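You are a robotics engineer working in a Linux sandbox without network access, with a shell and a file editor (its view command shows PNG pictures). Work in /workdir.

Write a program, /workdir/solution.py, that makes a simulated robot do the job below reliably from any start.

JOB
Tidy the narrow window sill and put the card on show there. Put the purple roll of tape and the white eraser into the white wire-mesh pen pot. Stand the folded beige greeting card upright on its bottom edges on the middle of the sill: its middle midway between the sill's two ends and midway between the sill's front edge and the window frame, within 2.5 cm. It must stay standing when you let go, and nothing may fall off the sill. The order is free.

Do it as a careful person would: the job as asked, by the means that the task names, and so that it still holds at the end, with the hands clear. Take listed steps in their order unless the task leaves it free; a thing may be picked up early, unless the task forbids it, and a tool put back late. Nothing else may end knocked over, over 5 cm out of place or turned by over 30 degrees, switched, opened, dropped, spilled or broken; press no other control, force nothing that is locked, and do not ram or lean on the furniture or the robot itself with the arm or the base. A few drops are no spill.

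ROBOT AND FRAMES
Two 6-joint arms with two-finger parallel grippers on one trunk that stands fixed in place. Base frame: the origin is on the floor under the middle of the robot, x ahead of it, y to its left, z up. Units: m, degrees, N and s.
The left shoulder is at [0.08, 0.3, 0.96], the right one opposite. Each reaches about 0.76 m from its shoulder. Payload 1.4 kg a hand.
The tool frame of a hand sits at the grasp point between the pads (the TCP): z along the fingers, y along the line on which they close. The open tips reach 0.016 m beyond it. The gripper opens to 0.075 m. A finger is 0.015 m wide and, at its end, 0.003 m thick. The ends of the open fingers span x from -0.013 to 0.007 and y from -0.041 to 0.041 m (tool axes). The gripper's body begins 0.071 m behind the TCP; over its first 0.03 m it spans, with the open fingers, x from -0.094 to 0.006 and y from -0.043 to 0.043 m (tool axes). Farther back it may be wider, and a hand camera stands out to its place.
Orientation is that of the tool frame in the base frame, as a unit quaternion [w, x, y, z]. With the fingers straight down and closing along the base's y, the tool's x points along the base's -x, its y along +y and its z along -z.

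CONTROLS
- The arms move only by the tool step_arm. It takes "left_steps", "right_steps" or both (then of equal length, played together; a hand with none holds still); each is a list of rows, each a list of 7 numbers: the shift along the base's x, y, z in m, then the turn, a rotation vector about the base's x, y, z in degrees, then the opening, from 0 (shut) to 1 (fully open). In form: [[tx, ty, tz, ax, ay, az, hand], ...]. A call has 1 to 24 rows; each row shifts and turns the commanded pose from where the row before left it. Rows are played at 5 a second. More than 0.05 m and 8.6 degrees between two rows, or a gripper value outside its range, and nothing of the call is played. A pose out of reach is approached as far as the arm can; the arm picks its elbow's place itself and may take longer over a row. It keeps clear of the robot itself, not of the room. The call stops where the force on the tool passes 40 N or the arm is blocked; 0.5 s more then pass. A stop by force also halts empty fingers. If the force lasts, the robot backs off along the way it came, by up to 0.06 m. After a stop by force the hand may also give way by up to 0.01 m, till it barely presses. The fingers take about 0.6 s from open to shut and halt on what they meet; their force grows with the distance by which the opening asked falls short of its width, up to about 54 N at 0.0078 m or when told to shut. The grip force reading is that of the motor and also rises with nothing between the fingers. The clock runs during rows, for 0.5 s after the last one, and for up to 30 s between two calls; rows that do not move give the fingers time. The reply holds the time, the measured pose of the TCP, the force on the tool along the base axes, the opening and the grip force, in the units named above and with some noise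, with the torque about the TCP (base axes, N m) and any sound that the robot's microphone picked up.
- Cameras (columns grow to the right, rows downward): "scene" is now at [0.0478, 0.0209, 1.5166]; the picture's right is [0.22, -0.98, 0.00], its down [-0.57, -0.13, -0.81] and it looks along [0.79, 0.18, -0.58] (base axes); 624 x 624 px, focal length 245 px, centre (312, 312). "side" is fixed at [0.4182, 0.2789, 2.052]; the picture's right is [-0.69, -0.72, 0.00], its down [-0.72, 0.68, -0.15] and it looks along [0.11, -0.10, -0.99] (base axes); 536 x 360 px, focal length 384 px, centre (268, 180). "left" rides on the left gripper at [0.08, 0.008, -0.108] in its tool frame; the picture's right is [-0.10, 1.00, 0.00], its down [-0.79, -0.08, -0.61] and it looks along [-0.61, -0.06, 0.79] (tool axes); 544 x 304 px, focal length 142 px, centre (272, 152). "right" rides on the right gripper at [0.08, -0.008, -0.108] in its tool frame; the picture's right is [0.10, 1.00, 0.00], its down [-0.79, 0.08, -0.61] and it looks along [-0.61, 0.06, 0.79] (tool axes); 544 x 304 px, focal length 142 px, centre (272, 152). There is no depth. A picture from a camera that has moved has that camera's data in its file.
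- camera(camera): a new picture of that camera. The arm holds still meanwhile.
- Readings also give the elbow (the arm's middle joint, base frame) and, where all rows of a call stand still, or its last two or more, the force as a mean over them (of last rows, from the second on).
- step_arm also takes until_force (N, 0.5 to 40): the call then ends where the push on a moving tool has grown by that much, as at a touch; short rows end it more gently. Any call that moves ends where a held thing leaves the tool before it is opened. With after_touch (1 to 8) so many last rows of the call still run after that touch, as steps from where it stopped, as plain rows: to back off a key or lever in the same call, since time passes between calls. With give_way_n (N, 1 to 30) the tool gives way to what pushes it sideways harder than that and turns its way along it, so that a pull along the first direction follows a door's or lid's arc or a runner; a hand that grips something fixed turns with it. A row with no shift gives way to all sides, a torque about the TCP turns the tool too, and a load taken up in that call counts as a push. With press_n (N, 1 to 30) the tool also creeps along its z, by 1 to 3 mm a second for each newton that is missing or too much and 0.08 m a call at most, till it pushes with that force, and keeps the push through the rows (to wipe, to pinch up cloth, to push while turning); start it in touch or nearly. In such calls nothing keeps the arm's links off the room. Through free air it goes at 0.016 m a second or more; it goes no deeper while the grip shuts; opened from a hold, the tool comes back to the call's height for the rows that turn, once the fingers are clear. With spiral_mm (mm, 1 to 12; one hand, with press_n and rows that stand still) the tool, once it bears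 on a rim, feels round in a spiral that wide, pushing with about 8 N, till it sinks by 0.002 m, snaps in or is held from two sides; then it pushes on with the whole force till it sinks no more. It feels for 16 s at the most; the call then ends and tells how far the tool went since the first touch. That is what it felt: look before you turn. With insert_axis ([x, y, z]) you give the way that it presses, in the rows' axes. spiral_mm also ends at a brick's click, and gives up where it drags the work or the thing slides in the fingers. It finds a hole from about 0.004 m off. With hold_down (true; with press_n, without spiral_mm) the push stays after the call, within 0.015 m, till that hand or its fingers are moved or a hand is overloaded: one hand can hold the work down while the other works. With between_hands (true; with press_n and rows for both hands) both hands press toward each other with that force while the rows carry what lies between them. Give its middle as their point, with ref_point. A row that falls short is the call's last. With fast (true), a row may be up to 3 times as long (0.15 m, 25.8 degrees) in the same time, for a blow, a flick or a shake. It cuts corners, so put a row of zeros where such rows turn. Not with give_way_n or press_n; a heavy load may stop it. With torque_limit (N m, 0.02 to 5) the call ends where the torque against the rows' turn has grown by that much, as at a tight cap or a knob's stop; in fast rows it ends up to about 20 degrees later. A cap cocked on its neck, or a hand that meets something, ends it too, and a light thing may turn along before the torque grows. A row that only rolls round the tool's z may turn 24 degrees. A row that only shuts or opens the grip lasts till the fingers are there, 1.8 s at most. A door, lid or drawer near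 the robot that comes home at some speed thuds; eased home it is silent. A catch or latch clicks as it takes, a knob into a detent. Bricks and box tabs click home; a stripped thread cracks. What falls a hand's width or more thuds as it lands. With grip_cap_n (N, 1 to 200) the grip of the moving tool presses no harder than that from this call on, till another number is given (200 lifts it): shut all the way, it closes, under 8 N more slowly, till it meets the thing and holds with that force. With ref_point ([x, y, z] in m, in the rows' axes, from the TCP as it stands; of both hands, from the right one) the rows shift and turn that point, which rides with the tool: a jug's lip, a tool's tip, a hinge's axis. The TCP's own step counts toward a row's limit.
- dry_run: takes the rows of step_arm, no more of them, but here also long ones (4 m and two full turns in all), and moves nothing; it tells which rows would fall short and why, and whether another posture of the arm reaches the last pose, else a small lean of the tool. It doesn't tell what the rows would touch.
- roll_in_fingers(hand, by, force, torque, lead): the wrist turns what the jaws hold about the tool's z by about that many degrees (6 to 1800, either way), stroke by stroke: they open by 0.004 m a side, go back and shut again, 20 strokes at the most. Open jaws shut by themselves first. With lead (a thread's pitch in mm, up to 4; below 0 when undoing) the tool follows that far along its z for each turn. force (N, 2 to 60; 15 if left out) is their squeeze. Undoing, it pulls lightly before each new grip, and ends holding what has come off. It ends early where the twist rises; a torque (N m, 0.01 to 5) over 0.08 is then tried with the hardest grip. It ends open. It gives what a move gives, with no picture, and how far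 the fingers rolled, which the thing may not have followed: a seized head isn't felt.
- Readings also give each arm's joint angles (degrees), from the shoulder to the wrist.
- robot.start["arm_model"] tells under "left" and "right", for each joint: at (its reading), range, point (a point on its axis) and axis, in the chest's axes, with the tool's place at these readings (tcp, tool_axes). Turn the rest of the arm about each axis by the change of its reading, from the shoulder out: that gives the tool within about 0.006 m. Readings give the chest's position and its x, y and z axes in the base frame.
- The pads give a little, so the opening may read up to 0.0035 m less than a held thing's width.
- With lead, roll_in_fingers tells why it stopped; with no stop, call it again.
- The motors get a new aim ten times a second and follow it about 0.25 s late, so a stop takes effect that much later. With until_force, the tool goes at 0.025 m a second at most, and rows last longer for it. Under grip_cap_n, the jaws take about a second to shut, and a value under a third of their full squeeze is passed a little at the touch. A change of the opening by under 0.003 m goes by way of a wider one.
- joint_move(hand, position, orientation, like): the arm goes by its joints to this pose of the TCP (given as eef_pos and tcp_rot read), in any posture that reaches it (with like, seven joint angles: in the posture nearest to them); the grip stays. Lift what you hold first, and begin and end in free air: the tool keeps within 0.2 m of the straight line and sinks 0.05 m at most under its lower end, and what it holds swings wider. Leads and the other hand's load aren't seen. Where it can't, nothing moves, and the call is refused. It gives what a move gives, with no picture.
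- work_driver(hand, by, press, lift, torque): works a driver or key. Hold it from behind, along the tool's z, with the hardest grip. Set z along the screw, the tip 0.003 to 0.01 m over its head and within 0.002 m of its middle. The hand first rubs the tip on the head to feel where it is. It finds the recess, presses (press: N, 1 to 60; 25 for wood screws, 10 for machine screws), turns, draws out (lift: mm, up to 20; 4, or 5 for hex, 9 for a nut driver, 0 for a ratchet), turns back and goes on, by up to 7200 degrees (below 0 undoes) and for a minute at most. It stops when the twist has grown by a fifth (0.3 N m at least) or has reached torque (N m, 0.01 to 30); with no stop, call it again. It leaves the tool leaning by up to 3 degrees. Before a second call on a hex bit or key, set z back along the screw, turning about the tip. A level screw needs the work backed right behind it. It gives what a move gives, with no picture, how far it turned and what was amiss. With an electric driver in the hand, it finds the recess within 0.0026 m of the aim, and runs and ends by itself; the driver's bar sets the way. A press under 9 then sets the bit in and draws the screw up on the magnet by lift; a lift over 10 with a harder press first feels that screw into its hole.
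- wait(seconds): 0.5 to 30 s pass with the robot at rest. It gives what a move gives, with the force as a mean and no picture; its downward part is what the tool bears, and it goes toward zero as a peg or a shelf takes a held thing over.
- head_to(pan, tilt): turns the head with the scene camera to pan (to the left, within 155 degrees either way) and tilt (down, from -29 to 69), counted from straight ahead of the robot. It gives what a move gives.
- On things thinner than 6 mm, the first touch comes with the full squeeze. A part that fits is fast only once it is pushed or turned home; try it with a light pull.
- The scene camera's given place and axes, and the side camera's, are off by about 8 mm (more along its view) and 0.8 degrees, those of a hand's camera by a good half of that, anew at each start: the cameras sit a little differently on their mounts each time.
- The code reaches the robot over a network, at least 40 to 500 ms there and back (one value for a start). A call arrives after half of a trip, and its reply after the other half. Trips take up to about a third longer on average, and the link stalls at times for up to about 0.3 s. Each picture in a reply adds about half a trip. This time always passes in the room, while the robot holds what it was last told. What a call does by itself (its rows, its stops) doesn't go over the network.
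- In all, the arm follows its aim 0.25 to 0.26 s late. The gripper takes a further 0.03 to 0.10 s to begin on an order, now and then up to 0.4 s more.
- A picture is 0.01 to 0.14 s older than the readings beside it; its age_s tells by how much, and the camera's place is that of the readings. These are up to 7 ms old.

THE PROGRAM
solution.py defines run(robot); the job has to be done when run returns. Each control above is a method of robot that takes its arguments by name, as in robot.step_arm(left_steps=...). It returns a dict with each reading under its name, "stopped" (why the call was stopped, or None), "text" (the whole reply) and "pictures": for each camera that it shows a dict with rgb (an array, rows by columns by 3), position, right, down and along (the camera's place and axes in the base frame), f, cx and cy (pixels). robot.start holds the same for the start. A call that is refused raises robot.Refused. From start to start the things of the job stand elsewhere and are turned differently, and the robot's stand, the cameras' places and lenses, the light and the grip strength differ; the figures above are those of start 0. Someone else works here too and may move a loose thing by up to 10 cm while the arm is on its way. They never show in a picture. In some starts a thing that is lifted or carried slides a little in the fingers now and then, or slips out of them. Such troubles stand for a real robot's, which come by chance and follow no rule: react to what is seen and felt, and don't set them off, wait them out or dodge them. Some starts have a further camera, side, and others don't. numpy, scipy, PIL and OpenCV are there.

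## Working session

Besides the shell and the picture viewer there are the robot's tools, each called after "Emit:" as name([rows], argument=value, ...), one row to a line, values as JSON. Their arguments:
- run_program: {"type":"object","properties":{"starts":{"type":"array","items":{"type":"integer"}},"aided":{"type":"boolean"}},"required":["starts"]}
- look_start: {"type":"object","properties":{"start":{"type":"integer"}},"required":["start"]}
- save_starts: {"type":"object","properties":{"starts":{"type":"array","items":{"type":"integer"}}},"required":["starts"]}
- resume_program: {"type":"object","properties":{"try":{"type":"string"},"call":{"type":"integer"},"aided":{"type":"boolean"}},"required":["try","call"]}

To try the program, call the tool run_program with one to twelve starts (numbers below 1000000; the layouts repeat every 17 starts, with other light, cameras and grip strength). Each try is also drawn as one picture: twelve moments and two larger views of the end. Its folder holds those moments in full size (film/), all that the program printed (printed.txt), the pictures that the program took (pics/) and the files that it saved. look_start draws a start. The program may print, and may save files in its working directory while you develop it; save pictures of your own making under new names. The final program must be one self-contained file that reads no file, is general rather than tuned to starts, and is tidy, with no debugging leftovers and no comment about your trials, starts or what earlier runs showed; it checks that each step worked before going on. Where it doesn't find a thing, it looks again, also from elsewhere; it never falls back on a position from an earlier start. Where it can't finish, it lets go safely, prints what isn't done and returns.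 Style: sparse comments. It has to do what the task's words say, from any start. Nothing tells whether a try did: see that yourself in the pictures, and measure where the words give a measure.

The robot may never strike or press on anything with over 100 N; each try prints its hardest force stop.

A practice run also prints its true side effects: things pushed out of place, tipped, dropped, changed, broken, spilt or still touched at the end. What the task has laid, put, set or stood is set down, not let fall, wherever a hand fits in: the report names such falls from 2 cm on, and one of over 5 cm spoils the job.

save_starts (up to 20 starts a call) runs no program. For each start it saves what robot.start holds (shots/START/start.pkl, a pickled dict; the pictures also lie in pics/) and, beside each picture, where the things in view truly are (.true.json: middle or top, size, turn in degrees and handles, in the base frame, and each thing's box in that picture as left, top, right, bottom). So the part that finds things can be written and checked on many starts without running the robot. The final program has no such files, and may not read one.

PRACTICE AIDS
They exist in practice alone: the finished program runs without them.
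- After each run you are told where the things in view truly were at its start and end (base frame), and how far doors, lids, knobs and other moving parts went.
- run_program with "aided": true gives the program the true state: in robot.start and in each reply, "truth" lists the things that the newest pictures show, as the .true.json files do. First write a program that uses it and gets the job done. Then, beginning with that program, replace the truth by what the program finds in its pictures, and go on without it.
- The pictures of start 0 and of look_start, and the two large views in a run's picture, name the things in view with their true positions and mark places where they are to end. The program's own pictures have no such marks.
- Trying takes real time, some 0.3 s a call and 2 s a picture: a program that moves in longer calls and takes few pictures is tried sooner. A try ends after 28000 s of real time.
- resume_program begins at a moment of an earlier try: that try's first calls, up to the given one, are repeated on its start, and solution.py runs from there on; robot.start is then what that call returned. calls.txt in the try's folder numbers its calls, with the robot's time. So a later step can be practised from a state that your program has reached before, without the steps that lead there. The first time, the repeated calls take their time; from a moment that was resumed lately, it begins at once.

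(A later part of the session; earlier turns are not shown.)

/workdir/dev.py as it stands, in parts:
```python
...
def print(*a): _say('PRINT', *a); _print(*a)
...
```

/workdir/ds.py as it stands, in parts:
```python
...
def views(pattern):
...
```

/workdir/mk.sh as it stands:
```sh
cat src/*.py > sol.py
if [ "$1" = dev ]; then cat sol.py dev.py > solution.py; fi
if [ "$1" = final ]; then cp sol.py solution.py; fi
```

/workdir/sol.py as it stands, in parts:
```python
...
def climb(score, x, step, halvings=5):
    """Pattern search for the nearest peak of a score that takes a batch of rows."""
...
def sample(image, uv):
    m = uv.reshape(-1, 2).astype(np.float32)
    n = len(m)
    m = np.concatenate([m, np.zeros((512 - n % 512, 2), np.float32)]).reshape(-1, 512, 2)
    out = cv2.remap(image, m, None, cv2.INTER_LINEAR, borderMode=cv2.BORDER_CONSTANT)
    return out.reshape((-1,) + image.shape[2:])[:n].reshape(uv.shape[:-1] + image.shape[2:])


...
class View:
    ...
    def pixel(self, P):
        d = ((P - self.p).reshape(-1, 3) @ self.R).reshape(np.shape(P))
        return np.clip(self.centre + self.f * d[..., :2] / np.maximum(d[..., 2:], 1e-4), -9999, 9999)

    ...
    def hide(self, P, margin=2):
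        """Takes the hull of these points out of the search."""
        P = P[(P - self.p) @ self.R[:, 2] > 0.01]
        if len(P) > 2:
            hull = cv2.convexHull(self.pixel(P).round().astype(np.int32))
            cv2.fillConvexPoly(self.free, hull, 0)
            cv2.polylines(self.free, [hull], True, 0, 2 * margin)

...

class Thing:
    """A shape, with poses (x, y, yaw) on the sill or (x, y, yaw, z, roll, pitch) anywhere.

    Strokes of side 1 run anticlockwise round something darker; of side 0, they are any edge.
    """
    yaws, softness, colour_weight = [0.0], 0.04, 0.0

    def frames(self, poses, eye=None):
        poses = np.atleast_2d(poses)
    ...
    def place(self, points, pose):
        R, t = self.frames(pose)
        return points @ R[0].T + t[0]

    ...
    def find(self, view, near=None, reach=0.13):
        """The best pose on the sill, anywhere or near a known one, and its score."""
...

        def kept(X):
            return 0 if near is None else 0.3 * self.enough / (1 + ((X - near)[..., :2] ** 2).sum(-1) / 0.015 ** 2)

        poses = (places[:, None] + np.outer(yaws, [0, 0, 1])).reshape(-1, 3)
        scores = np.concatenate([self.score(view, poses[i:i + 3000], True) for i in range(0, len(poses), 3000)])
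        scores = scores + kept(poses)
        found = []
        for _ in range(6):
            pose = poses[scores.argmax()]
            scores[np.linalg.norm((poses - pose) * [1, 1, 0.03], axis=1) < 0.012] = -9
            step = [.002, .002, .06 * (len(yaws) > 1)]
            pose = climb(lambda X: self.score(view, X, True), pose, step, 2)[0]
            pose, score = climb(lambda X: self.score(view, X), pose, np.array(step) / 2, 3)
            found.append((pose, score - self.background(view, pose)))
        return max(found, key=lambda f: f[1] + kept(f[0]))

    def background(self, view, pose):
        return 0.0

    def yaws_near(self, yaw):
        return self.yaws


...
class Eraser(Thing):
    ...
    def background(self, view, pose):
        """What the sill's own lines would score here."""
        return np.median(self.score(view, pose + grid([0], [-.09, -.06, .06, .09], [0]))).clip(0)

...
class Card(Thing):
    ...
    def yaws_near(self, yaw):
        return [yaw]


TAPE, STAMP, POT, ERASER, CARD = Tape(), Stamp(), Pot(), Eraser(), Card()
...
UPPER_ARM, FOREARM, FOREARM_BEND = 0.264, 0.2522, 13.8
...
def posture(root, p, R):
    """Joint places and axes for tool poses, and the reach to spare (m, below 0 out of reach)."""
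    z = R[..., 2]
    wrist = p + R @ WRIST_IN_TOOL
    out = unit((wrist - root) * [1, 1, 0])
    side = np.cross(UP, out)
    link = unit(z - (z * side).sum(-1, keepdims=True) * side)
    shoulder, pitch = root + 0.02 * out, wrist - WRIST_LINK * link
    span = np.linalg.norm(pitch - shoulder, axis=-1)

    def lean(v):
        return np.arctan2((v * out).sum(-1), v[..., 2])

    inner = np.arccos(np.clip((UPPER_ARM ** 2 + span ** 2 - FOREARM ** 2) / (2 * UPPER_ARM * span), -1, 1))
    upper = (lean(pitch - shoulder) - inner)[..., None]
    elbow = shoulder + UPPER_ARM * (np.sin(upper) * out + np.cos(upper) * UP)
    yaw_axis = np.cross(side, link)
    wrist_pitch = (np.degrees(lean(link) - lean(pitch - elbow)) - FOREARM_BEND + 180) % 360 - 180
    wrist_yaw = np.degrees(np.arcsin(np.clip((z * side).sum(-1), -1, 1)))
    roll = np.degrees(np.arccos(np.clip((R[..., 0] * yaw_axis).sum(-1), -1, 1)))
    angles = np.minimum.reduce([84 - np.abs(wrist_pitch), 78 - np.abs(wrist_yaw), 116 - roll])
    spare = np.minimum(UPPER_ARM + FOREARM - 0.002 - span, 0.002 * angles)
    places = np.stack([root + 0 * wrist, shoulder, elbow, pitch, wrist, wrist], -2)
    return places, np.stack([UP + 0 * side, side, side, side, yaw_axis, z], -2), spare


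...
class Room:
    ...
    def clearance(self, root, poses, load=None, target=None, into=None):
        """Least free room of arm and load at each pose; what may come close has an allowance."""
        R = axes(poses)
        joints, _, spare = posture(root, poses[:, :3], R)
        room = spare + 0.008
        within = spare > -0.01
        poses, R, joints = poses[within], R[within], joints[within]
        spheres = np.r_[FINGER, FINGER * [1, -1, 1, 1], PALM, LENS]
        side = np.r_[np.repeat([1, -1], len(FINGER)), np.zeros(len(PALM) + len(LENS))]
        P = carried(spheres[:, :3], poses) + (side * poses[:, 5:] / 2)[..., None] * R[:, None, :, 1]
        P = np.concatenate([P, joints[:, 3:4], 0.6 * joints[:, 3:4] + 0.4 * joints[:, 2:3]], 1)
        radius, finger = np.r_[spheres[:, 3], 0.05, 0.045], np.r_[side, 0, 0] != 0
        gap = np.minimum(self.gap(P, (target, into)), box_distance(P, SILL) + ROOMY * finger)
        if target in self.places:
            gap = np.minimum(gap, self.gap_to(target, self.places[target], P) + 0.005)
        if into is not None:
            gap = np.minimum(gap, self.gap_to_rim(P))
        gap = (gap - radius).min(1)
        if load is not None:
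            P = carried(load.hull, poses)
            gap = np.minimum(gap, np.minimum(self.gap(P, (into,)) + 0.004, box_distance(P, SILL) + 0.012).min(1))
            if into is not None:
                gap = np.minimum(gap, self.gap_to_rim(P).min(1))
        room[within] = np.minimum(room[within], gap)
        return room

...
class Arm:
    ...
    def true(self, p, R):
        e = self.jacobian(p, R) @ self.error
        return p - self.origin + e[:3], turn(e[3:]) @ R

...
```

```bash
cd /workdir && cat > ed.py <<'E'
def sub(f,a,b):
    f='/workdir/src/'+[x for x in __import__('os').listdir('/workdir/src') if x.startswith(f)][0]
    s=open(f).read();assert s.count(a)==1,(f,s.count(a),a);open(f,'w').write(s.replace(a,b))
def between(f,a,b,new):
    f='/workdir/src/'+[x for x in __import__('os').listdir('/workdir/src') if x.startswith(f)][0]
    s=open(f).read();i=s.index(a);j=s.index(b,i+1);open(f,'w').write(s[:i]+new+s[j:])
E
python - <<'E'
from ed import *
sub('d',"np.minimum(UPPER_ARM + FOREARM - 0.002 - span, 0.002 * angles)","np.minimum(1.3 * (UPPER_ARM + FOREARM - span), 0.008 + 0.002 * angles)")
sub('e',"""        joints, _, spare = posture(root, poses[:, :3], R)
        room = spare + 0.008
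        within = spare > -0.01
""","""        joints, _, room = posture(root, poses[:, :3], R)
        within = room > -0.005
""")
sub('c',"""    def yaws_near(self, yaw):
        return [yaw]
""","""    def yaws_near(self, yaw):
        return yaw + np.radians([-12, -6, 0, 6, 12])
""")
between('c',"        def kept(X):","    def background",'''        def kept(X):
            if near is None:
                return 0
            d = X - near
            same_place = 1 / (1 + (d[..., :2] ** 2).sum(-1) / 0.015 ** 2)
            return self.enough * (0.2 * same_place + YP / (1 + (np.sin(d[..., 2]) / 0.12) ** 2))

        poses = (places[:, None] + np.outer(yaws, [0, 0, 1])).reshape(-1, 3)
        scores = np.concatenate([self.score(view, poses[i:i + 3000], True) for i in range(0, len(poses), 3000)])
        scores = scores + kept(poses)
        found = []
        for _ in range(6):
            pose = poses[scores.argmax()]
            scores[np.linalg.norm((poses - pose) * [1, 1, 0.05], axis=1) < 0.012] = -9
            step = np.array([.002, .002, .06 * (len(yaws) > 1)])
            pose = climb(lambda X: self.score(view, X, True) + kept(X), pose, step, 2)[0]
            pose, score = climb(lambda X: self.score(view, X) + kept(X), pose, step / 2, 3)
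            found.append((pose, score - self.background(view, pose)))
        pose, score = max(found, key=lambda f: f[1])
        return pose, score - kept(pose)

''')
sub('c',"class Thing:","YP = 0.15\n\n\nclass Thing:")
E
sh mk.sh; cat > t1.py <<'E'
from ds import *
rows={}
for V in views('00[67]*'):
    if V.cam=='scene' or ERASER not in V.true or V.tag.startswith('006_7:37'): continue
    x=V.true[ERASER];d=V.p[:2]-x[:2]
    for o,z in V.all.items():
        if o is not ERASER: V.hide(o.place(o.hull,z))
    if np.linalg.norm(d)>.2 or sample(V.free,V.pixel(ERASER.place(ERASER.hull,x))).mean()<.7: continue
    N=np.random.default_rng(len(rows.get(0,rows.get(.3,[])))).normal(0,1,3)*[.002,.002,.06]
    for yp in map(float,sys.argv[1:]):
        sol.YP=yp;y,s=ERASER.find(V,x+N,.04);e=y-x
        rows.setdefault(yp,[]).append([e[0]*1000,e[1]*1000,(np.degrees(e[2])+90)%180-90,s,V.p[2]*1000])
np.set_printoptions(precision=1)
for yp,R in rows.items():
    R=np.array(R);print(yp,len(R),'sd',R[:,:3].std(0),'95',np.percentile(np.abs(R[:,:3]),95,axis=0),'max',np.abs(R[:,:3]).max(0),'%.2f'%R[:,3].min());print('  ',R[np.argsort(-np.abs(R[:,2]))[:4]][:,[2,4]].tolist())
E
python t1.py 0 0.15 > /tmp/o1 & python t1.py 0.3 0.5 > /tmp/o2; wait; cat /tmp/o1 /tmp/o2 | sed 's/\([0-9]\.[0-9]\)[0-9]\{3,\}/\1/g'
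```

```text
0.0 74 sd [1.3 2.  2.8] 95 [2.5 3.8 5.4] max [ 5.   8.3 12.7] 0.29
   [[-12.6, 49.0], [10.8, 92.6], [10.5, 83.2], [8.8, 92.3]]
0.15 74 sd [1.2 1.7 2. ] 95 [2.3 3.8 3.5] max [5.  5.5 9.1] 0.29
   [[9.1, 73.3], [8.8, 92.3], [-3.8, 83.2], [3.5, 73.5]]
0.3 74 sd [1.2 1.6 2.1] 95 [2.3 3.8 3.8] max [5.  5.5 9.1] 0.29
   [[9.1, 73.3], [8.8, 92.3], [-3.8, 83.2], [-3.8, 119.7]]
0.5 74 sd [1.3 1.6 2. ] 95 [2.3 3.6 3.7] max [5.  4.8 8.8] 0.29
   [[8.8, 92.3], [-4.8, 73.3], [-4.0, 119.7], [-3.7, 83.2]]
```

```bash
cd /workdir && ls && cat mk.sh && wc -l src/* && cat src/a_geo.py src/b_view.py
```

```text
E.npy
E2.npy
VS.pkl
VS2.pkl
ba.py
ba2.py
cache.py
dev.py
ds.py
e1.py
e2.py
e3.py
ed.py
explib.py
fing.py
fr.py
kin.py
mk.sh
mont.py
pics
prep.py
replay.py
runs
setE.py
shots
show.py
sol.py
solution.py
src
src_v1
start0
summ.py
t1.py
t2.py
t3.py
t4.py
t5.py
tomo.py
tp.py
tperc.py
tplan.py
tr.py
util.py
v
vc.py
vis0.py
vis1.py
vis2.py
vp.py
cat src/*.py > sol.py
if [ "$1" = dev ]; then cat sol.py dev.py > solution.py; fi
if [ "$1" = final ]; then cp sol.py solution.py; fi
   76 src/a_geo.py
  201 src/b_view.py
  246 src/c_things.py
   32 src/d_arm.py
  163 src/e_room.py
  124 src/f_plan.py
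  182 src/g_ctl.py
  288 src/h_job.py
 1312 total
"""Puts the tape roll and the eraser into the pen pot and stands the card on the middle of the sill.

Every picture is located against the window's edges, which also corrects the arms' readings.
Places are kept in the sill's frame: axes as the base's, origin on the middle of the sill's top.
"""
import cv2
import numpy as np
from scipy.spatial.transform import Rotation

UP = np.array([0.0, 0.0, 1.0])


def turn(vector):
    return Rotation.from_rotvec(vector).as_matrix()


def turn_of(R):
    return Rotation.from_matrix(R).as_rotvec()


def aim(heading, tilt):
    """Tool axes with the fingers tilted from straight down toward a heading (degrees)."""
    angles = np.stack(np.broadcast_arrays(heading, 180.0 - np.asarray(tilt)), -1)
    return Rotation.from_euler('ZY', angles, degrees=True).as_matrix()


def unit(v):
    return v / (np.linalg.norm(v, axis=-1, keepdims=True) + 1e-12)


def grid(*axes):
    return np.stack(np.meshgrid(*axes, indexing='ij'), -1).reshape(-1, len(axes)).astype(float)


def steps(reach, step):
    n = int(reach / step + 1e-6)
    return np.arange(-n, n + 1) * step


def arc(radius, z, start=0, end=360, n=16):
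    a = np.radians(np.linspace(start, end, n + 1))
    return np.c_[radius * np.cos(a), radius * np.sin(a), np.full(n + 1, z)]


def chop(points, n=1):
    """Cuts each leg of a polyline into n strokes (start, end)."""
    P = np.asarray(points, float)
    Q = np.concatenate([np.linspace(a, b, n + 1)[:-1] for a, b in zip(P, P[1:])] + [P[-1:]])
    return np.stack([Q[:-1], Q[1:]], 1)


def outside(*excess):
    """Signed distance to a solid, from how far a point lies beyond each of its square-set bounds."""
    return np.sqrt(sum(np.maximum(e, 0) ** 2 for e in excess)) + np.minimum(np.maximum.reduce(excess), 0)


def ahead(heading):
    a = np.radians(heading)
    return np.stack([np.cos(a), np.sin(a), 0 * a], -1)


def climb(score, x, step, halvings=5):
    """Pattern search for the nearest peak of a score that takes a batch of rows."""
    x, step = np.array(x, float), np.array(step, float)
    moves = grid(*[[0, -1, 1] if s else [0] for s in step])
    for _ in range(40):
        s = score(x + moves * step)
        i = s.argmax()
        x = x + moves[i] * step
        if i == 0:
            step, halvings = step / 2, halvings - 1
            if not halvings:
                break
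    return x, s[i]


# ---------------------------------------------------------------- pictures

SILL_FRONT, SILL_HALF, FRAME_X, REVEAL_Y = -0.0575, 0.694, 0.086, 0.665
# Long edges of the window: axis (1 y, 2 z), x, z or y, from, to, brighter side (0 either).
WINDOW_EDGES = np.array([
    [1, -.0554, -.0035, -.68, .68, 1],
    [1, .0876, .0488, .04, .60, 1],
    [1, .1136, .0505, .05, .59, -1],
    [1, .1387, .0520, .05, .59, 1],
    [1, .0667, .0381, -.64, -.02, 1],
    [1, .0695, .0970, -.56, -.09, 1],
    [1, .0985, .1010, -.55, -.09, -1],
    [2, .0833, .6662, .02, .60, 1],
    [2, .0859, .6192, .06, .60, 1],
    [2, .1111, .6170, .07, .60, -1],
    [2, .1343, .6151, .07, .60, 1],
    [2, .1355, .0309, .07, .60, -1],
    [2, .1144, .0262, .07, .60, 1],
    [2, .0700, -.0795, .12, .60, 1],
    [2, .1012, -.5715, .12, .60, 1],
    [2, .1218, -.5667, .12, .60, -1],
    [2, .0806, -.0120, .05, .60, 0],
])
# Outline of one fully open finger as its own hand camera sees it (tool axes).
FINGER_OUTLINE = np.array([[-.035, .0385, -.022], [-.003, .0371, .012], [.004, .0392, .0186],
                           [.005, .0413, .0181], [.007, .0425, -.002], [.007, .0541, -.035]])


def sample(image, uv):
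    m = uv.reshape(-1, 2).astype(np.float32)
    n = len(m)
    m = np.concatenate([m, np.zeros((512 - n % 512, 2), np.float32)]).reshape(-1, 512, 2)
    out = cv2.remap(image, m, None, cv2.INTER_LINEAR, borderMode=cv2.BORDER_CONSTANT)
    return out.reshape((-1,) + image.shape[2:])[:n].reshape(uv.shape[:-1] + image.shape[2:])


def slopes(image, sigma):
    b = cv2.GaussianBlur(image, (0, 0), sigma)
    return np.dstack([cv2.Sobel(b, -1, 1, 0), cv2.Sobel(b, -1, 0, 1)]) / 8


class View:
    """A picture with its camera's place p and axes R (columns right, down, along)."""

    def __init__(self, picture):
        self.rgb, self.f = picture['rgb'], picture['f']
        self.centre = np.array([picture['cx'], picture['cy']]) - 0.5
        self.p = np.array(picture['position'], float)
        self.R = turn(turn_of(np.c_[picture['right'], picture['down'], picture['along']]))
        self.light = np.log(self.rgb.astype(np.float32).mean(2) + 25)
        self.slope = slopes(self.light, 0.7)
        self.free = np.ones(self.light.shape, np.float32)

    def pixel(self, P):
        d = ((P - self.p).reshape(-1, 3) @ self.R).reshape(np.shape(P))
        return np.clip(self.centre + self.f * d[..., :2] / np.maximum(d[..., 2:], 1e-4), -9999, 9999)

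    def ray(self, uv):
        return unit(np.concatenate([(uv - self.centre) / self.f, np.ones(uv.shape[:-1] + (1,))], -1) @ self.R.T)

    def trace(self, strokes):
        """Middle, right-hand normal and length of strokes in the picture."""
        uv = self.pixel(strokes)
        t = uv[..., 1, :] - uv[..., 0, :]
        length = np.hypot(t[..., 0], t[..., 1]) + 1e-6
        return uv[..., 0, :] + t / 2, t[..., ::-1] * [-1, 1] / length[..., None], length

    def hide(self, P, margin=2):
        """Takes the hull of these points out of the search."""
        P = P[(P - self.p) @ self.R[:, 2] > 0.01]
        if len(P) > 2:
            hull = cv2.convexHull(self.pixel(P).round().astype(np.int32))
            cv2.fillConvexPoly(self.free, hull, 0)
            cv2.polylines(self.free, [hull], True, 0, 2 * margin)

    def mount(self):
        """Finds the camera's shift on its mount from the open fingers; the view is in tool axes."""
        strokes = np.r_[chop(FINGER_OUTLINE, 6), chop((FINGER_OUTLINE * [1, -1, 1])[::-1], 6)]

        def score(shifts):
            uv, n, length = self.trace(strokes - shifts[:, None, None])
            w = np.sqrt(length)
            return (np.tanh(-(sample(self.slope, uv) * n).sum(-1) / 0.25) * w).sum(1) / w.sum(1)

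        shifts = grid(steps(.014, .0015), steps(.014, .0015), steps(.021, .003)) @ self.R.T
        return climb(score, shifts[score(shifts).argmax()], [.001] * 3)

    def square_up(self, span):
        """Turns the camera by up to span degrees till the picture's lines run along y and z."""
        grey = np.clip((self.light - 3.2) * 105, 0, 255).astype(np.uint8)
        lines = cv2.createLineSegmentDetector(0, 1.0, 0.6, 0.8).detect(cv2.GaussianBlur(grey, (0, 0), 0.7))[0]
        if lines is None:
            return
        lines = lines.reshape(-1, 2, 2)
        length = np.linalg.norm(lines[:, 0] - lines[:, 1], axis=1)
        keep = (length > 16) & (sample(self.free, lines.mean(1)) > 0.5)
        lines, length = lines[keep], length[keep]
        normals = unit(np.cross(self.ray(lines[:, 0]), self.ray(lines[:, 1])))
        sigma, span = 0.002 + 0.25 / length, np.radians(span)
        turns = grid(*[steps(span, span / 6)] * 3)
        miss = np.abs(turn(turns)[:, 1:] @ normals.T).min(1)
        votes = (length * np.exp(-0.5 * (miss / (sigma + span / 6)) ** 2)).sum(1)
        D = turn(turns[(votes * np.exp(-0.08 * (turns ** 2).sum(1) / span ** 2)).argmax()])
        for slack in (3, 3, 2, 2, 1, 1, 1):
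            m = normals @ D.T
            axes = np.eye(3)[1 + np.abs(m[:, 1:]).argmin(1)]
            r, J = (m * axes).sum(1), np.cross(m, axes)
            w = 1 / sigma ** 2 / (1 + (r / (slack * sigma)) ** 2) ** 2
            prior = 4 / span ** 2
            D = turn(-np.linalg.solve(J.T * w @ J + prior * np.eye(3), J.T * w @ r + prior * turn_of(D))) @ D
        self.R = D @ self.R

    def window_edges(self, gap):
        for k, (axis, x, other, low, high, _) in enumerate(WINDOW_EDGES):
            t = np.linspace(low, high, 700)
            P = grid([x], t, [other]) if axis == 1 else grid([x], [other], t)
            uv = self.pixel(P)
            keep = ((P - self.p) @ self.R[:, 2] > 0.03) & (sample(self.free, uv) > 0.99)
            keep &= (uv > 3).all(1) & (uv < np.array(self.free.shape[::-1]) - 4).all(1)
            if keep.sum() > 3:
                P, uv = P[keep], uv[keep]
                i = np.unique(np.linalg.norm(uv - uv[0], axis=1) // gap, return_index=True)[1]
                if len(i) > 3:
                    yield k, P[i], unit(uv[-1] - uv[0])[::-1] * [-1, 1]

    def slide(self, span, step):
        """Shifts the camera by up to span to where the window's edges fit best."""
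        offsets = [steps(s, step) for s in span]
        votes = [np.zeros((len(offsets[0]), len(offsets[i]))) for i in (2, 1)]
        for k, P, n in self.window_edges(8):
            axis, side = int(WINDOW_EDGES[k, 0]), WINDOW_EDGES[k, 5]
            if side:
                d = grid(*[[0] if i == axis else offsets[i] for i in range(3)])
                g = sample(self.slope, self.pixel(P - d[:, None])) @ n
                votes[axis - 1] += np.tanh(side * g / 0.08).sum(1).reshape(votes[axis - 1].shape) / (len(P) + 8)
        shifts = grid(*offsets)
        total = (votes[0][:, None, :] + votes[1][:, :, None]).ravel() - 0.5 * ((shifts / span) ** 2).sum(1)
        self.p = self.p + shifts[total.argmax()]

    def edge_misses(self, reach):
        """For each window edge: how far off it is seen, weights, and derivatives by the camera's pose."""
        along = steps(reach, 0.5)
        for k, P, n in self.window_edges(5):
            side, uv, j = WINDOW_EDGES[k, 5], self.pixel(P), np.arange(len(P))
            g = sample(self.slope, uv[:, None] + along[:, None] * n) @ n
            g = cv2.blur(g * side if side else np.abs(g), (1, 3))
            i = np.clip((g * np.exp(-0.5 * (along / reach) ** 2)).argmax(1), 1, len(along) - 2)
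            a, b, c = g[j, i - 1], g[j, i], g[j, i + 1]
            peak = (b >= a) & (b >= c) & (b > 0.008)
            miss = np.where(peak, along[i] + 0.25 * (a - c) / np.minimum(a - 2 * b + c, -1e-6), 0)
            weight = peak * np.tanh(b / 0.04) ** 2 * (25 if side else 8) / (len(P) + 10)
            J = np.stack([(self.pixel(P + 1e-4 * e) - uv) @ n for e in np.eye(3)], 1) / 1e-4
            yield k, miss, weight, np.c_[-J, np.cross(J, P - self.p)]

    def locate(self, span, turn_span):
        """Fits the camera's pose to the window; returns the fit's covariance and its support."""
        self.square_up(turn_span)
        self.slide(np.array(span, float), max(0.002, max(span) / 45))
        p0, R0 = self.p, self.R
        H = prior = np.diag([0.012 ** -2] * 3 + [0.005 ** -2] * 3)
        support = 0
        for reach, slack in ((3, 1.5), (2.5, 1), (2, 0.7), (2, 0.7)):
            rows = list(self.edge_misses(reach))
            if not rows:
                break
            miss, weight, J = (np.concatenate([row[i] for row in rows]) for i in (1, 2, 3))
            x, drift = np.zeros(6), np.r_[self.p - p0, turn_of(self.R @ R0.T)]
            for _ in range(3):
                w = weight / (1 + ((miss - J @ x) / slack) ** 2) ** 2
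                H = J.T * w @ J + prior
                x = np.linalg.solve(H, J.T * w @ miss - prior @ drift)
            self.p, self.R, support = self.p + x[:3], turn(x[3:]) @ self.R, w.sum() / 25
        return np.linalg.inv(H), support

    def prepare(self):
        """Colour against the white of the sill, and sharp edges other than the window's own."""
        r, g, b = cv2.split(np.log(cv2.GaussianBlur(self.rgb.astype(np.float32), (0, 0), 0.8) + 20))
        chroma = np.dstack([r - b, (r + b) / 2 - g])
        top = self.rgb.max(2).astype(np.float32)
        ys = steps(0.6, 0.01)
        uv = self.pixel(np.r_[grid(np.arange(-.05, .08, .02), ys, [0]), grid([FRAME_X], ys, [.015, .03])])
        usable = (np.abs(sample(top, uv) - 140) < 100) & (sample(self.free, uv) > 0.5)
        white = np.median(sample(chroma, uv)[usable] if usable.sum() > 10 else chroma.reshape(-1, 2), 0)
        self.chroma = (chroma - white) * np.clip((254 - top[..., None]) / 20, 0, 1)
        self.warmth = [slopes(self.chroma[..., 0], 0.5), slopes(self.chroma[..., 0], 1.8) * 1.7]
        band = np.zeros(top.shape, np.uint8)
        for x, z in ((SILL_FRONT, -.004), (SILL_FRONT + .003, 0), (FRAME_X, 0)):
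            P = grid([x], ys, [z])
            line = self.pixel(P[(P - self.p) @ self.R[:, 2] > 0.02]).round().astype(np.int32)
            cv2.polylines(band, [line], False, 1, 3)
        uv = grid(*map(np.arange, top.shape))[:, ::-1].reshape(top.shape + (2,))
        across = unit((np.cross(self.ray(uv), [0, 1, 0]) @ self.R)[..., :2]).astype(np.float32)
        soft = slopes(self.light, 3.5)
        self.sharp = []
        for sigma, gain in ((0.7, 1.0), (1.4, 1.7)):
            g = (slopes(self.light, sigma) - soft) * gain
            self.sharp.append(g - band[..., None] * (g * across).sum(-1, keepdims=True) * across)
        contrast = np.clip(np.percentile(np.linalg.norm(self.sharp[0], axis=2), 97) / 0.19, 0.4, 1)
        self.sharp = [g / np.float32(contrast) for g in self.sharp]
```

```bash
cd /workdir && cat src/c_things.py
```

```text
# ---------------------------------------------------------------- things

YP = 0.15


class Thing:
    """A shape, with poses (x, y, yaw) on the sill or (x, y, yaw, z, roll, pitch) anywhere.

    Strokes of side 1 run anticlockwise round something darker; of side 0, they are any edge.
    """
    yaws, softness, colour_weight = [0.0], 0.04, 0.0

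    def frames(self, poses, eye=None):
        poses = np.atleast_2d(poses)
        full = np.zeros((len(poses), 6))
        full[:, :poses.shape[1]] = poses
        if len(self.yaws) == 1 and eye is not None:
            full[:, 2] = np.arctan2(full[:, 1] - eye[1], full[:, 0] - eye[0])
        return Rotation.from_euler('ZXY', full[:, [2, 4, 5]]).as_matrix(), full[:, [0, 1, 3]]

    def place(self, points, pose):
        R, t = self.frames(pose)
        return points @ R[0].T + t[0]

    def distance(self, P):
        return outside(np.hypot(P[..., 0], P[..., 1]) - self.radius, P[..., 2] - self.height)

    def shown(self, eyes):
        return np.ones((len(eyes), len(self.side))), self.side

    def colour(self, view, R, t):
        uv = view.pixel(self.spots @ R.transpose(0, 2, 1) + t[:, None])
        seen = sample(view.free, uv)
        return (self.tint(sample(view.chroma, uv)) * seen).sum(1) / (seen.sum(1) + 0.15 * len(self.spots))

    def fit(self, view, uv, n, side, coarse):
        across, along = split(sample(view.sharp[coarse], uv), n)
        return squash(np.where(side > 0, across, 0.6 * np.abs(across)) - 0.5 * along, self.softness)

    def score(self, view, poses, coarse=False):
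        R, t = self.frames(poses, view.p)
        strokes = self.strokes.reshape(-1, 3) @ R.transpose(0, 2, 1) + t[:, None]
        uv, n, length = view.trace(strokes.reshape(len(R), -1, 2, 3))
        weight, side = self.shown(((view.p - t)[:, None] @ R)[:, 0])
        weight = weight * np.minimum(length, 15)
        seen = weight * sample(view.free, uv)
        edges = (self.fit(view, uv, n, side, coarse) * seen).sum(1) / (0.7 * seen.sum(1) + 0.3 * weight.sum(1) + 1e-6)
        x = R[:, 0] @ self.hull.T + t[:, :1]
        astray = (x.max(1) - FRAME_X - 0.003).clip(0) + (SILL_FRONT + 0.006 - t[:, 0]).clip(0)
        return edges - 25 * astray + (self.colour_weight * self.colour(view, R, t) if self.colour_weight else 0)

    def promising(self, view, places):
        R, t = self.frames(places, view.p)
        match = self.colour(view, R, t)
        return match > max(0.15, 0.5 * match.max())

    def find(self, view, near=None, reach=0.13):
        """The best pose on the sill, anywhere or near a known one, and its score."""
        places = grid(np.arange(SILL_FRONT + 0.004, FRAME_X - 0.008, 0.004), steps(REVEAL_Y - 0.035, 0.004), [0])
        places = places[np.abs(places[:, 1] - view.p[1]) < 0.13 + 1.1 * view.p[2]]
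        yaws = self.yaws
        if near is not None:
            places = places[np.linalg.norm(places[:, :2] - near[:2], axis=1) < reach]
            yaws = self.yaws_near(near[2])
        places = places[self.promising(view, places)] if len(places) else places
        if not len(places):
            return None, 0.0

        def kept(X):
            if near is None:
                return 0
            d = X - near
            same_place = 1 / (1 + (d[..., :2] ** 2).sum(-1) / 0.015 ** 2)
            return self.enough * (0.2 * same_place + YP / (1 + (np.sin(d[..., 2]) / 0.12) ** 2))

        poses = (places[:, None] + np.outer(yaws, [0, 0, 1])).reshape(-1, 3)
        scores = np.concatenate([self.score(view, poses[i:i + 3000], True) for i in range(0, len(poses), 3000)])
        scores = scores + kept(poses)
        found = []
        for _ in range(6):
            pose = poses[scores.argmax()]
            scores[np.linalg.norm((poses - pose) * [1, 1, 0.05], axis=1) < 0.012] = -9
            step = np.array([.002, .002, .06 * (len(yaws) > 1)])
            pose = climb(lambda X: self.score(view, X, True) + kept(X), pose, step, 2)[0]
            pose, score = climb(lambda X: self.score(view, X) + kept(X), pose, step / 2, 3)
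            found.append((pose, score - self.background(view, pose)))
        pose, score = max(found, key=lambda f: f[1])
        return pose, score - kept(pose)

    def background(self, view, pose):
        return 0.0

    def yaws_near(self, yaw):
        return self.yaws


def split(g, n):
    return g[..., 0] * n[..., 0] + g[..., 1] * n[..., 1], np.abs(g[..., 0] * n[..., 1] - g[..., 1] * n[..., 0])


def squash(fit, softness):
    return np.maximum(fit, fit / 2) / (np.abs(fit) + softness)


def wall(radius, height):
    """Outline of the near wall of a cylinder that is seen along +x."""
    near = arc(radius, 0, 98, 262, 8)
    return np.r_[chop(near), chop([near[-1], near[-1] + height * UP], 3),
                 chop(near[::-1] + height * UP), chop([near[0] + height * UP, near[0]], 3)]


def sides(*groups):
    return (np.concatenate([g for g, _ in groups]),
            np.concatenate([np.full(len(g), side) for g, side in groups]))


class Tape(Thing):
    name, radius, height, colour_weight, softness, enough = 'tape roll', 0.021, 0.02, 0.5, 0.08, 0.35
    strokes, side = sides((wall(radius, height), 1), (chop(arc(.0148, height, n=12)), 1),
                          (chop(arc(radius, height, -80, 80, 6)), 0))
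    spots = np.r_[arc(radius, .006, 120, 240, 9), arc(radius, .014, 115, 245, 9), arc(.018, height, n=8)]
    hull = np.r_[arc(radius, 0), arc(radius, height)]

    def tint(self, c):
        return np.tanh(c[..., 1] / 0.06)


class Stamp(Thing):
    name, radius, height, colour_weight, softness, enough = 'stamp', 0.033, 0.078, 1.0, 0.2, 0.2
    strokes, side = sides((wall(.012, .07), 0))
    spots = np.r_[grid([-.012, .012], [-.026, -.012, .012, .026], [.008]), grid([0], [0], [.03, .05, .07])]
    hull = np.r_[grid([-.018, .018], [-.034, .034], [0, .02]), arc(.017, .06, n=8), arc(.012, .08, n=8)]

    def frames(self, poses, eye=None):
        return super().frames(poses)

    def tint(self, c):
        return np.clip((c[..., 0] - 0.35) / 0.25, 0, 1)


class Pot(Thing):
    name, radius, height, softness, enough = 'pen pot', 0.04, 0.098, 0.03, 0.22
    strokes, side = sides((chop(arc(.041, height, 360, 0, 24)), 1), (chop(arc(.0355, height, n=24)), 1),
                          (chop(arc(radius, 0, 95, 265, 12)), 1), (chop(arc(radius, .0065, 265, 95, 12)), 1),
                          (chop(arc(.038, .0055, 85, -85, 12)), 0), (chop(arc(radius, .091, 100, 260, 10)), 0),
                          (chop([[-.004, -.039, .01], [-.004, -.039, .09]], 8), 0),
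                          (chop([[-.004, .039, .09], [-.004, .039, .01]], 8), 0))
    hull = np.r_[arc(radius, 0), arc(radius, height)]

    def promising(self, view, places):
        return (places[:, 0] < FRAME_X - 0.03) & (sample(view.free, view.pixel(places + 0.05 * UP)) > 0)


class Eraser(Thing):
    name, yaws, softness, enough = 'eraser', np.radians(np.arange(-90, 90, 10)), 0.04, 0.27

    def __init__(self, width=0.022, height=0.012):
        self.size = np.array([0.062, width, height])
        corners = np.array([[1, 1, 0], [-1, 1, 0], [-1, -1, 0], [1, -1, 0]]) * self.size / 2
        self.height = height
        strokes, face, kind = [], [], []
        for k in range(4):
            a, b, h, n = corners[k], corners[(k + 1) % 4], height * UP, 3 if k % 2 else 6
            for j, part in enumerate((chop([a, b], n), chop([b + h, a + h], n), chop([b, b + h]))):
                strokes.append(part)
                face += [k] * len(part)
                kind += [j] * len(part)
        self.strokes, self.face, self.kind = np.concatenate(strokes), np.array(face), np.array(kind)
        self.hull = self.strokes[:, 0]

    def distance(self, P):
        d = np.abs(P - self.height / 2 * UP) - self.size / 2
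        return outside(d[..., 0], d[..., 1], d[..., 2])

    def shown(self, eyes):
        x, y = eyes[:, 0], eyes[:, 1]
        facing = np.c_[y, -x, -y, x] > self.size[[1, 0, 1, 0]] / 2
        own, beside = facing[:, self.face], facing[:, (self.face + 1) % 4]
        weight = np.choose(self.kind, [own, np.where(own, 1, 0.7), own != beside])
        return weight, own

    def background(self, view, pose):
        """What the sill's own lines would score here."""
        return np.median(self.score(view, pose + grid([0], [-.09, -.06, .06, .09], [0]))).clip(0)

    def promising(self, view, places):
        busy = np.linalg.norm(view.sharp[1], axis=2) * view.free
        busy = cv2.dilate(cv2.GaussianBlur(busy, (0, 0), 1), np.ones((5, 5), np.uint8))
        spots = np.r_[arc(.012, .006, n=6), arc(.03, .006, n=12)]
        level = sample(busy, view.pixel(places[:, None] + spots)).max(1)
        return (level > 0.01) & (sample(view.free, view.pixel(places + .006 * UP)) > 0)


class Card(Thing):
    """At yaw 0 the rear panel runs along y and the fold is on the right."""
    name, yaws, height, colour_weight, enough = 'card', np.radians(np.arange(-180, 180, 8)), 0.148, 0.3, 0.7
    rear, fold, front = np.array([[.028, .0525, 0], [.028, -.0525, 0], [-.028, .0365, 0]])
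    strokes = np.r_[chop([fold, rear, rear + height * UP, fold + height * UP], 7),
                    chop([fold, front, front + height * UP, fold + height * UP, fold], 7)]
    hull = strokes[:, 0]
    spots = np.r_[grid([0], [.12, .5, .88], [.02, .07, .13]) @ [UP, rear - fold, UP],
                  grid([0], [.12, .5, .88], [.02, .07, .13]) @ [UP, front - fold, UP]] + fold

    def tint(self, c):
        return np.clip(np.minimum(c[..., 0] / 0.15, (0.75 - c[..., 0]) / 0.15), 0, 1) * np.clip(-c[..., 1] / 0.02, 0, 1)

    def distance(self, P):
        gaps = []
        for edge in (self.rear, self.front):
            along, Q = unit(edge - self.fold), P - (edge + self.fold) / 2
            gaps.append(outside(np.abs(Q @ along) - .0525, np.abs(Q @ np.cross(along, UP)), Q[..., 2] - self.height))
        return np.minimum(*gaps)

    def meets(self, eyes, rays, before=np.inf):
        """Whether rays from the eyes meet a panel."""
        met = False
        for edge in (self.rear, self.front):
            along = unit(edge - self.fold)
            normal = np.cross(along, UP)
            t = (self.fold - eyes) @ normal / (rays @ normal + 1e-9)
            hit = eyes + t[..., None] * rays - self.fold
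            met = met | ((t < before) & (np.abs(hit @ along - .0525) < .0525) & (np.abs(hit[..., 2] - .074) < .074))
        return met

    def shown(self, eyes):
        eyes = eyes[:, None]
        rays = self.strokes.mean(1) - eyes
        aside = unit(np.cross(rays, self.strokes[:, 1] - self.strokes[:, 0])) * 0.003
        return ~self.meets(eyes, rays, 0.999), 1.0 * self.meets(eyes, rays - aside) - self.meets(eyes, rays + aside)

    def fit(self, view, uv, n, side, coarse):
        across, along = split(sample(view.warmth[coarse], uv), n)
        edge = super().fit(view, uv, n, 0, coarse)
        return np.where(side == 0, 0.4 + edge, squash(-side * across - 0.5 * along, 0.02) + 0.6 * edge)

    def promising(self, view, places):
        sparse = np.round(places[:, :2] / 0.004).sum(1) % 2 == 1
        return super().promising(view, places) & sparse & (places[:, 0] < FRAME_X - 0.025)

    def yaws_near(self, yaw):
        return yaw + np.radians([-12, -6, 0, 6, 12])


TAPE, STAMP, POT, ERASER, CARD = Tape(), Stamp(), Pot(), Eraser(), Card()
```

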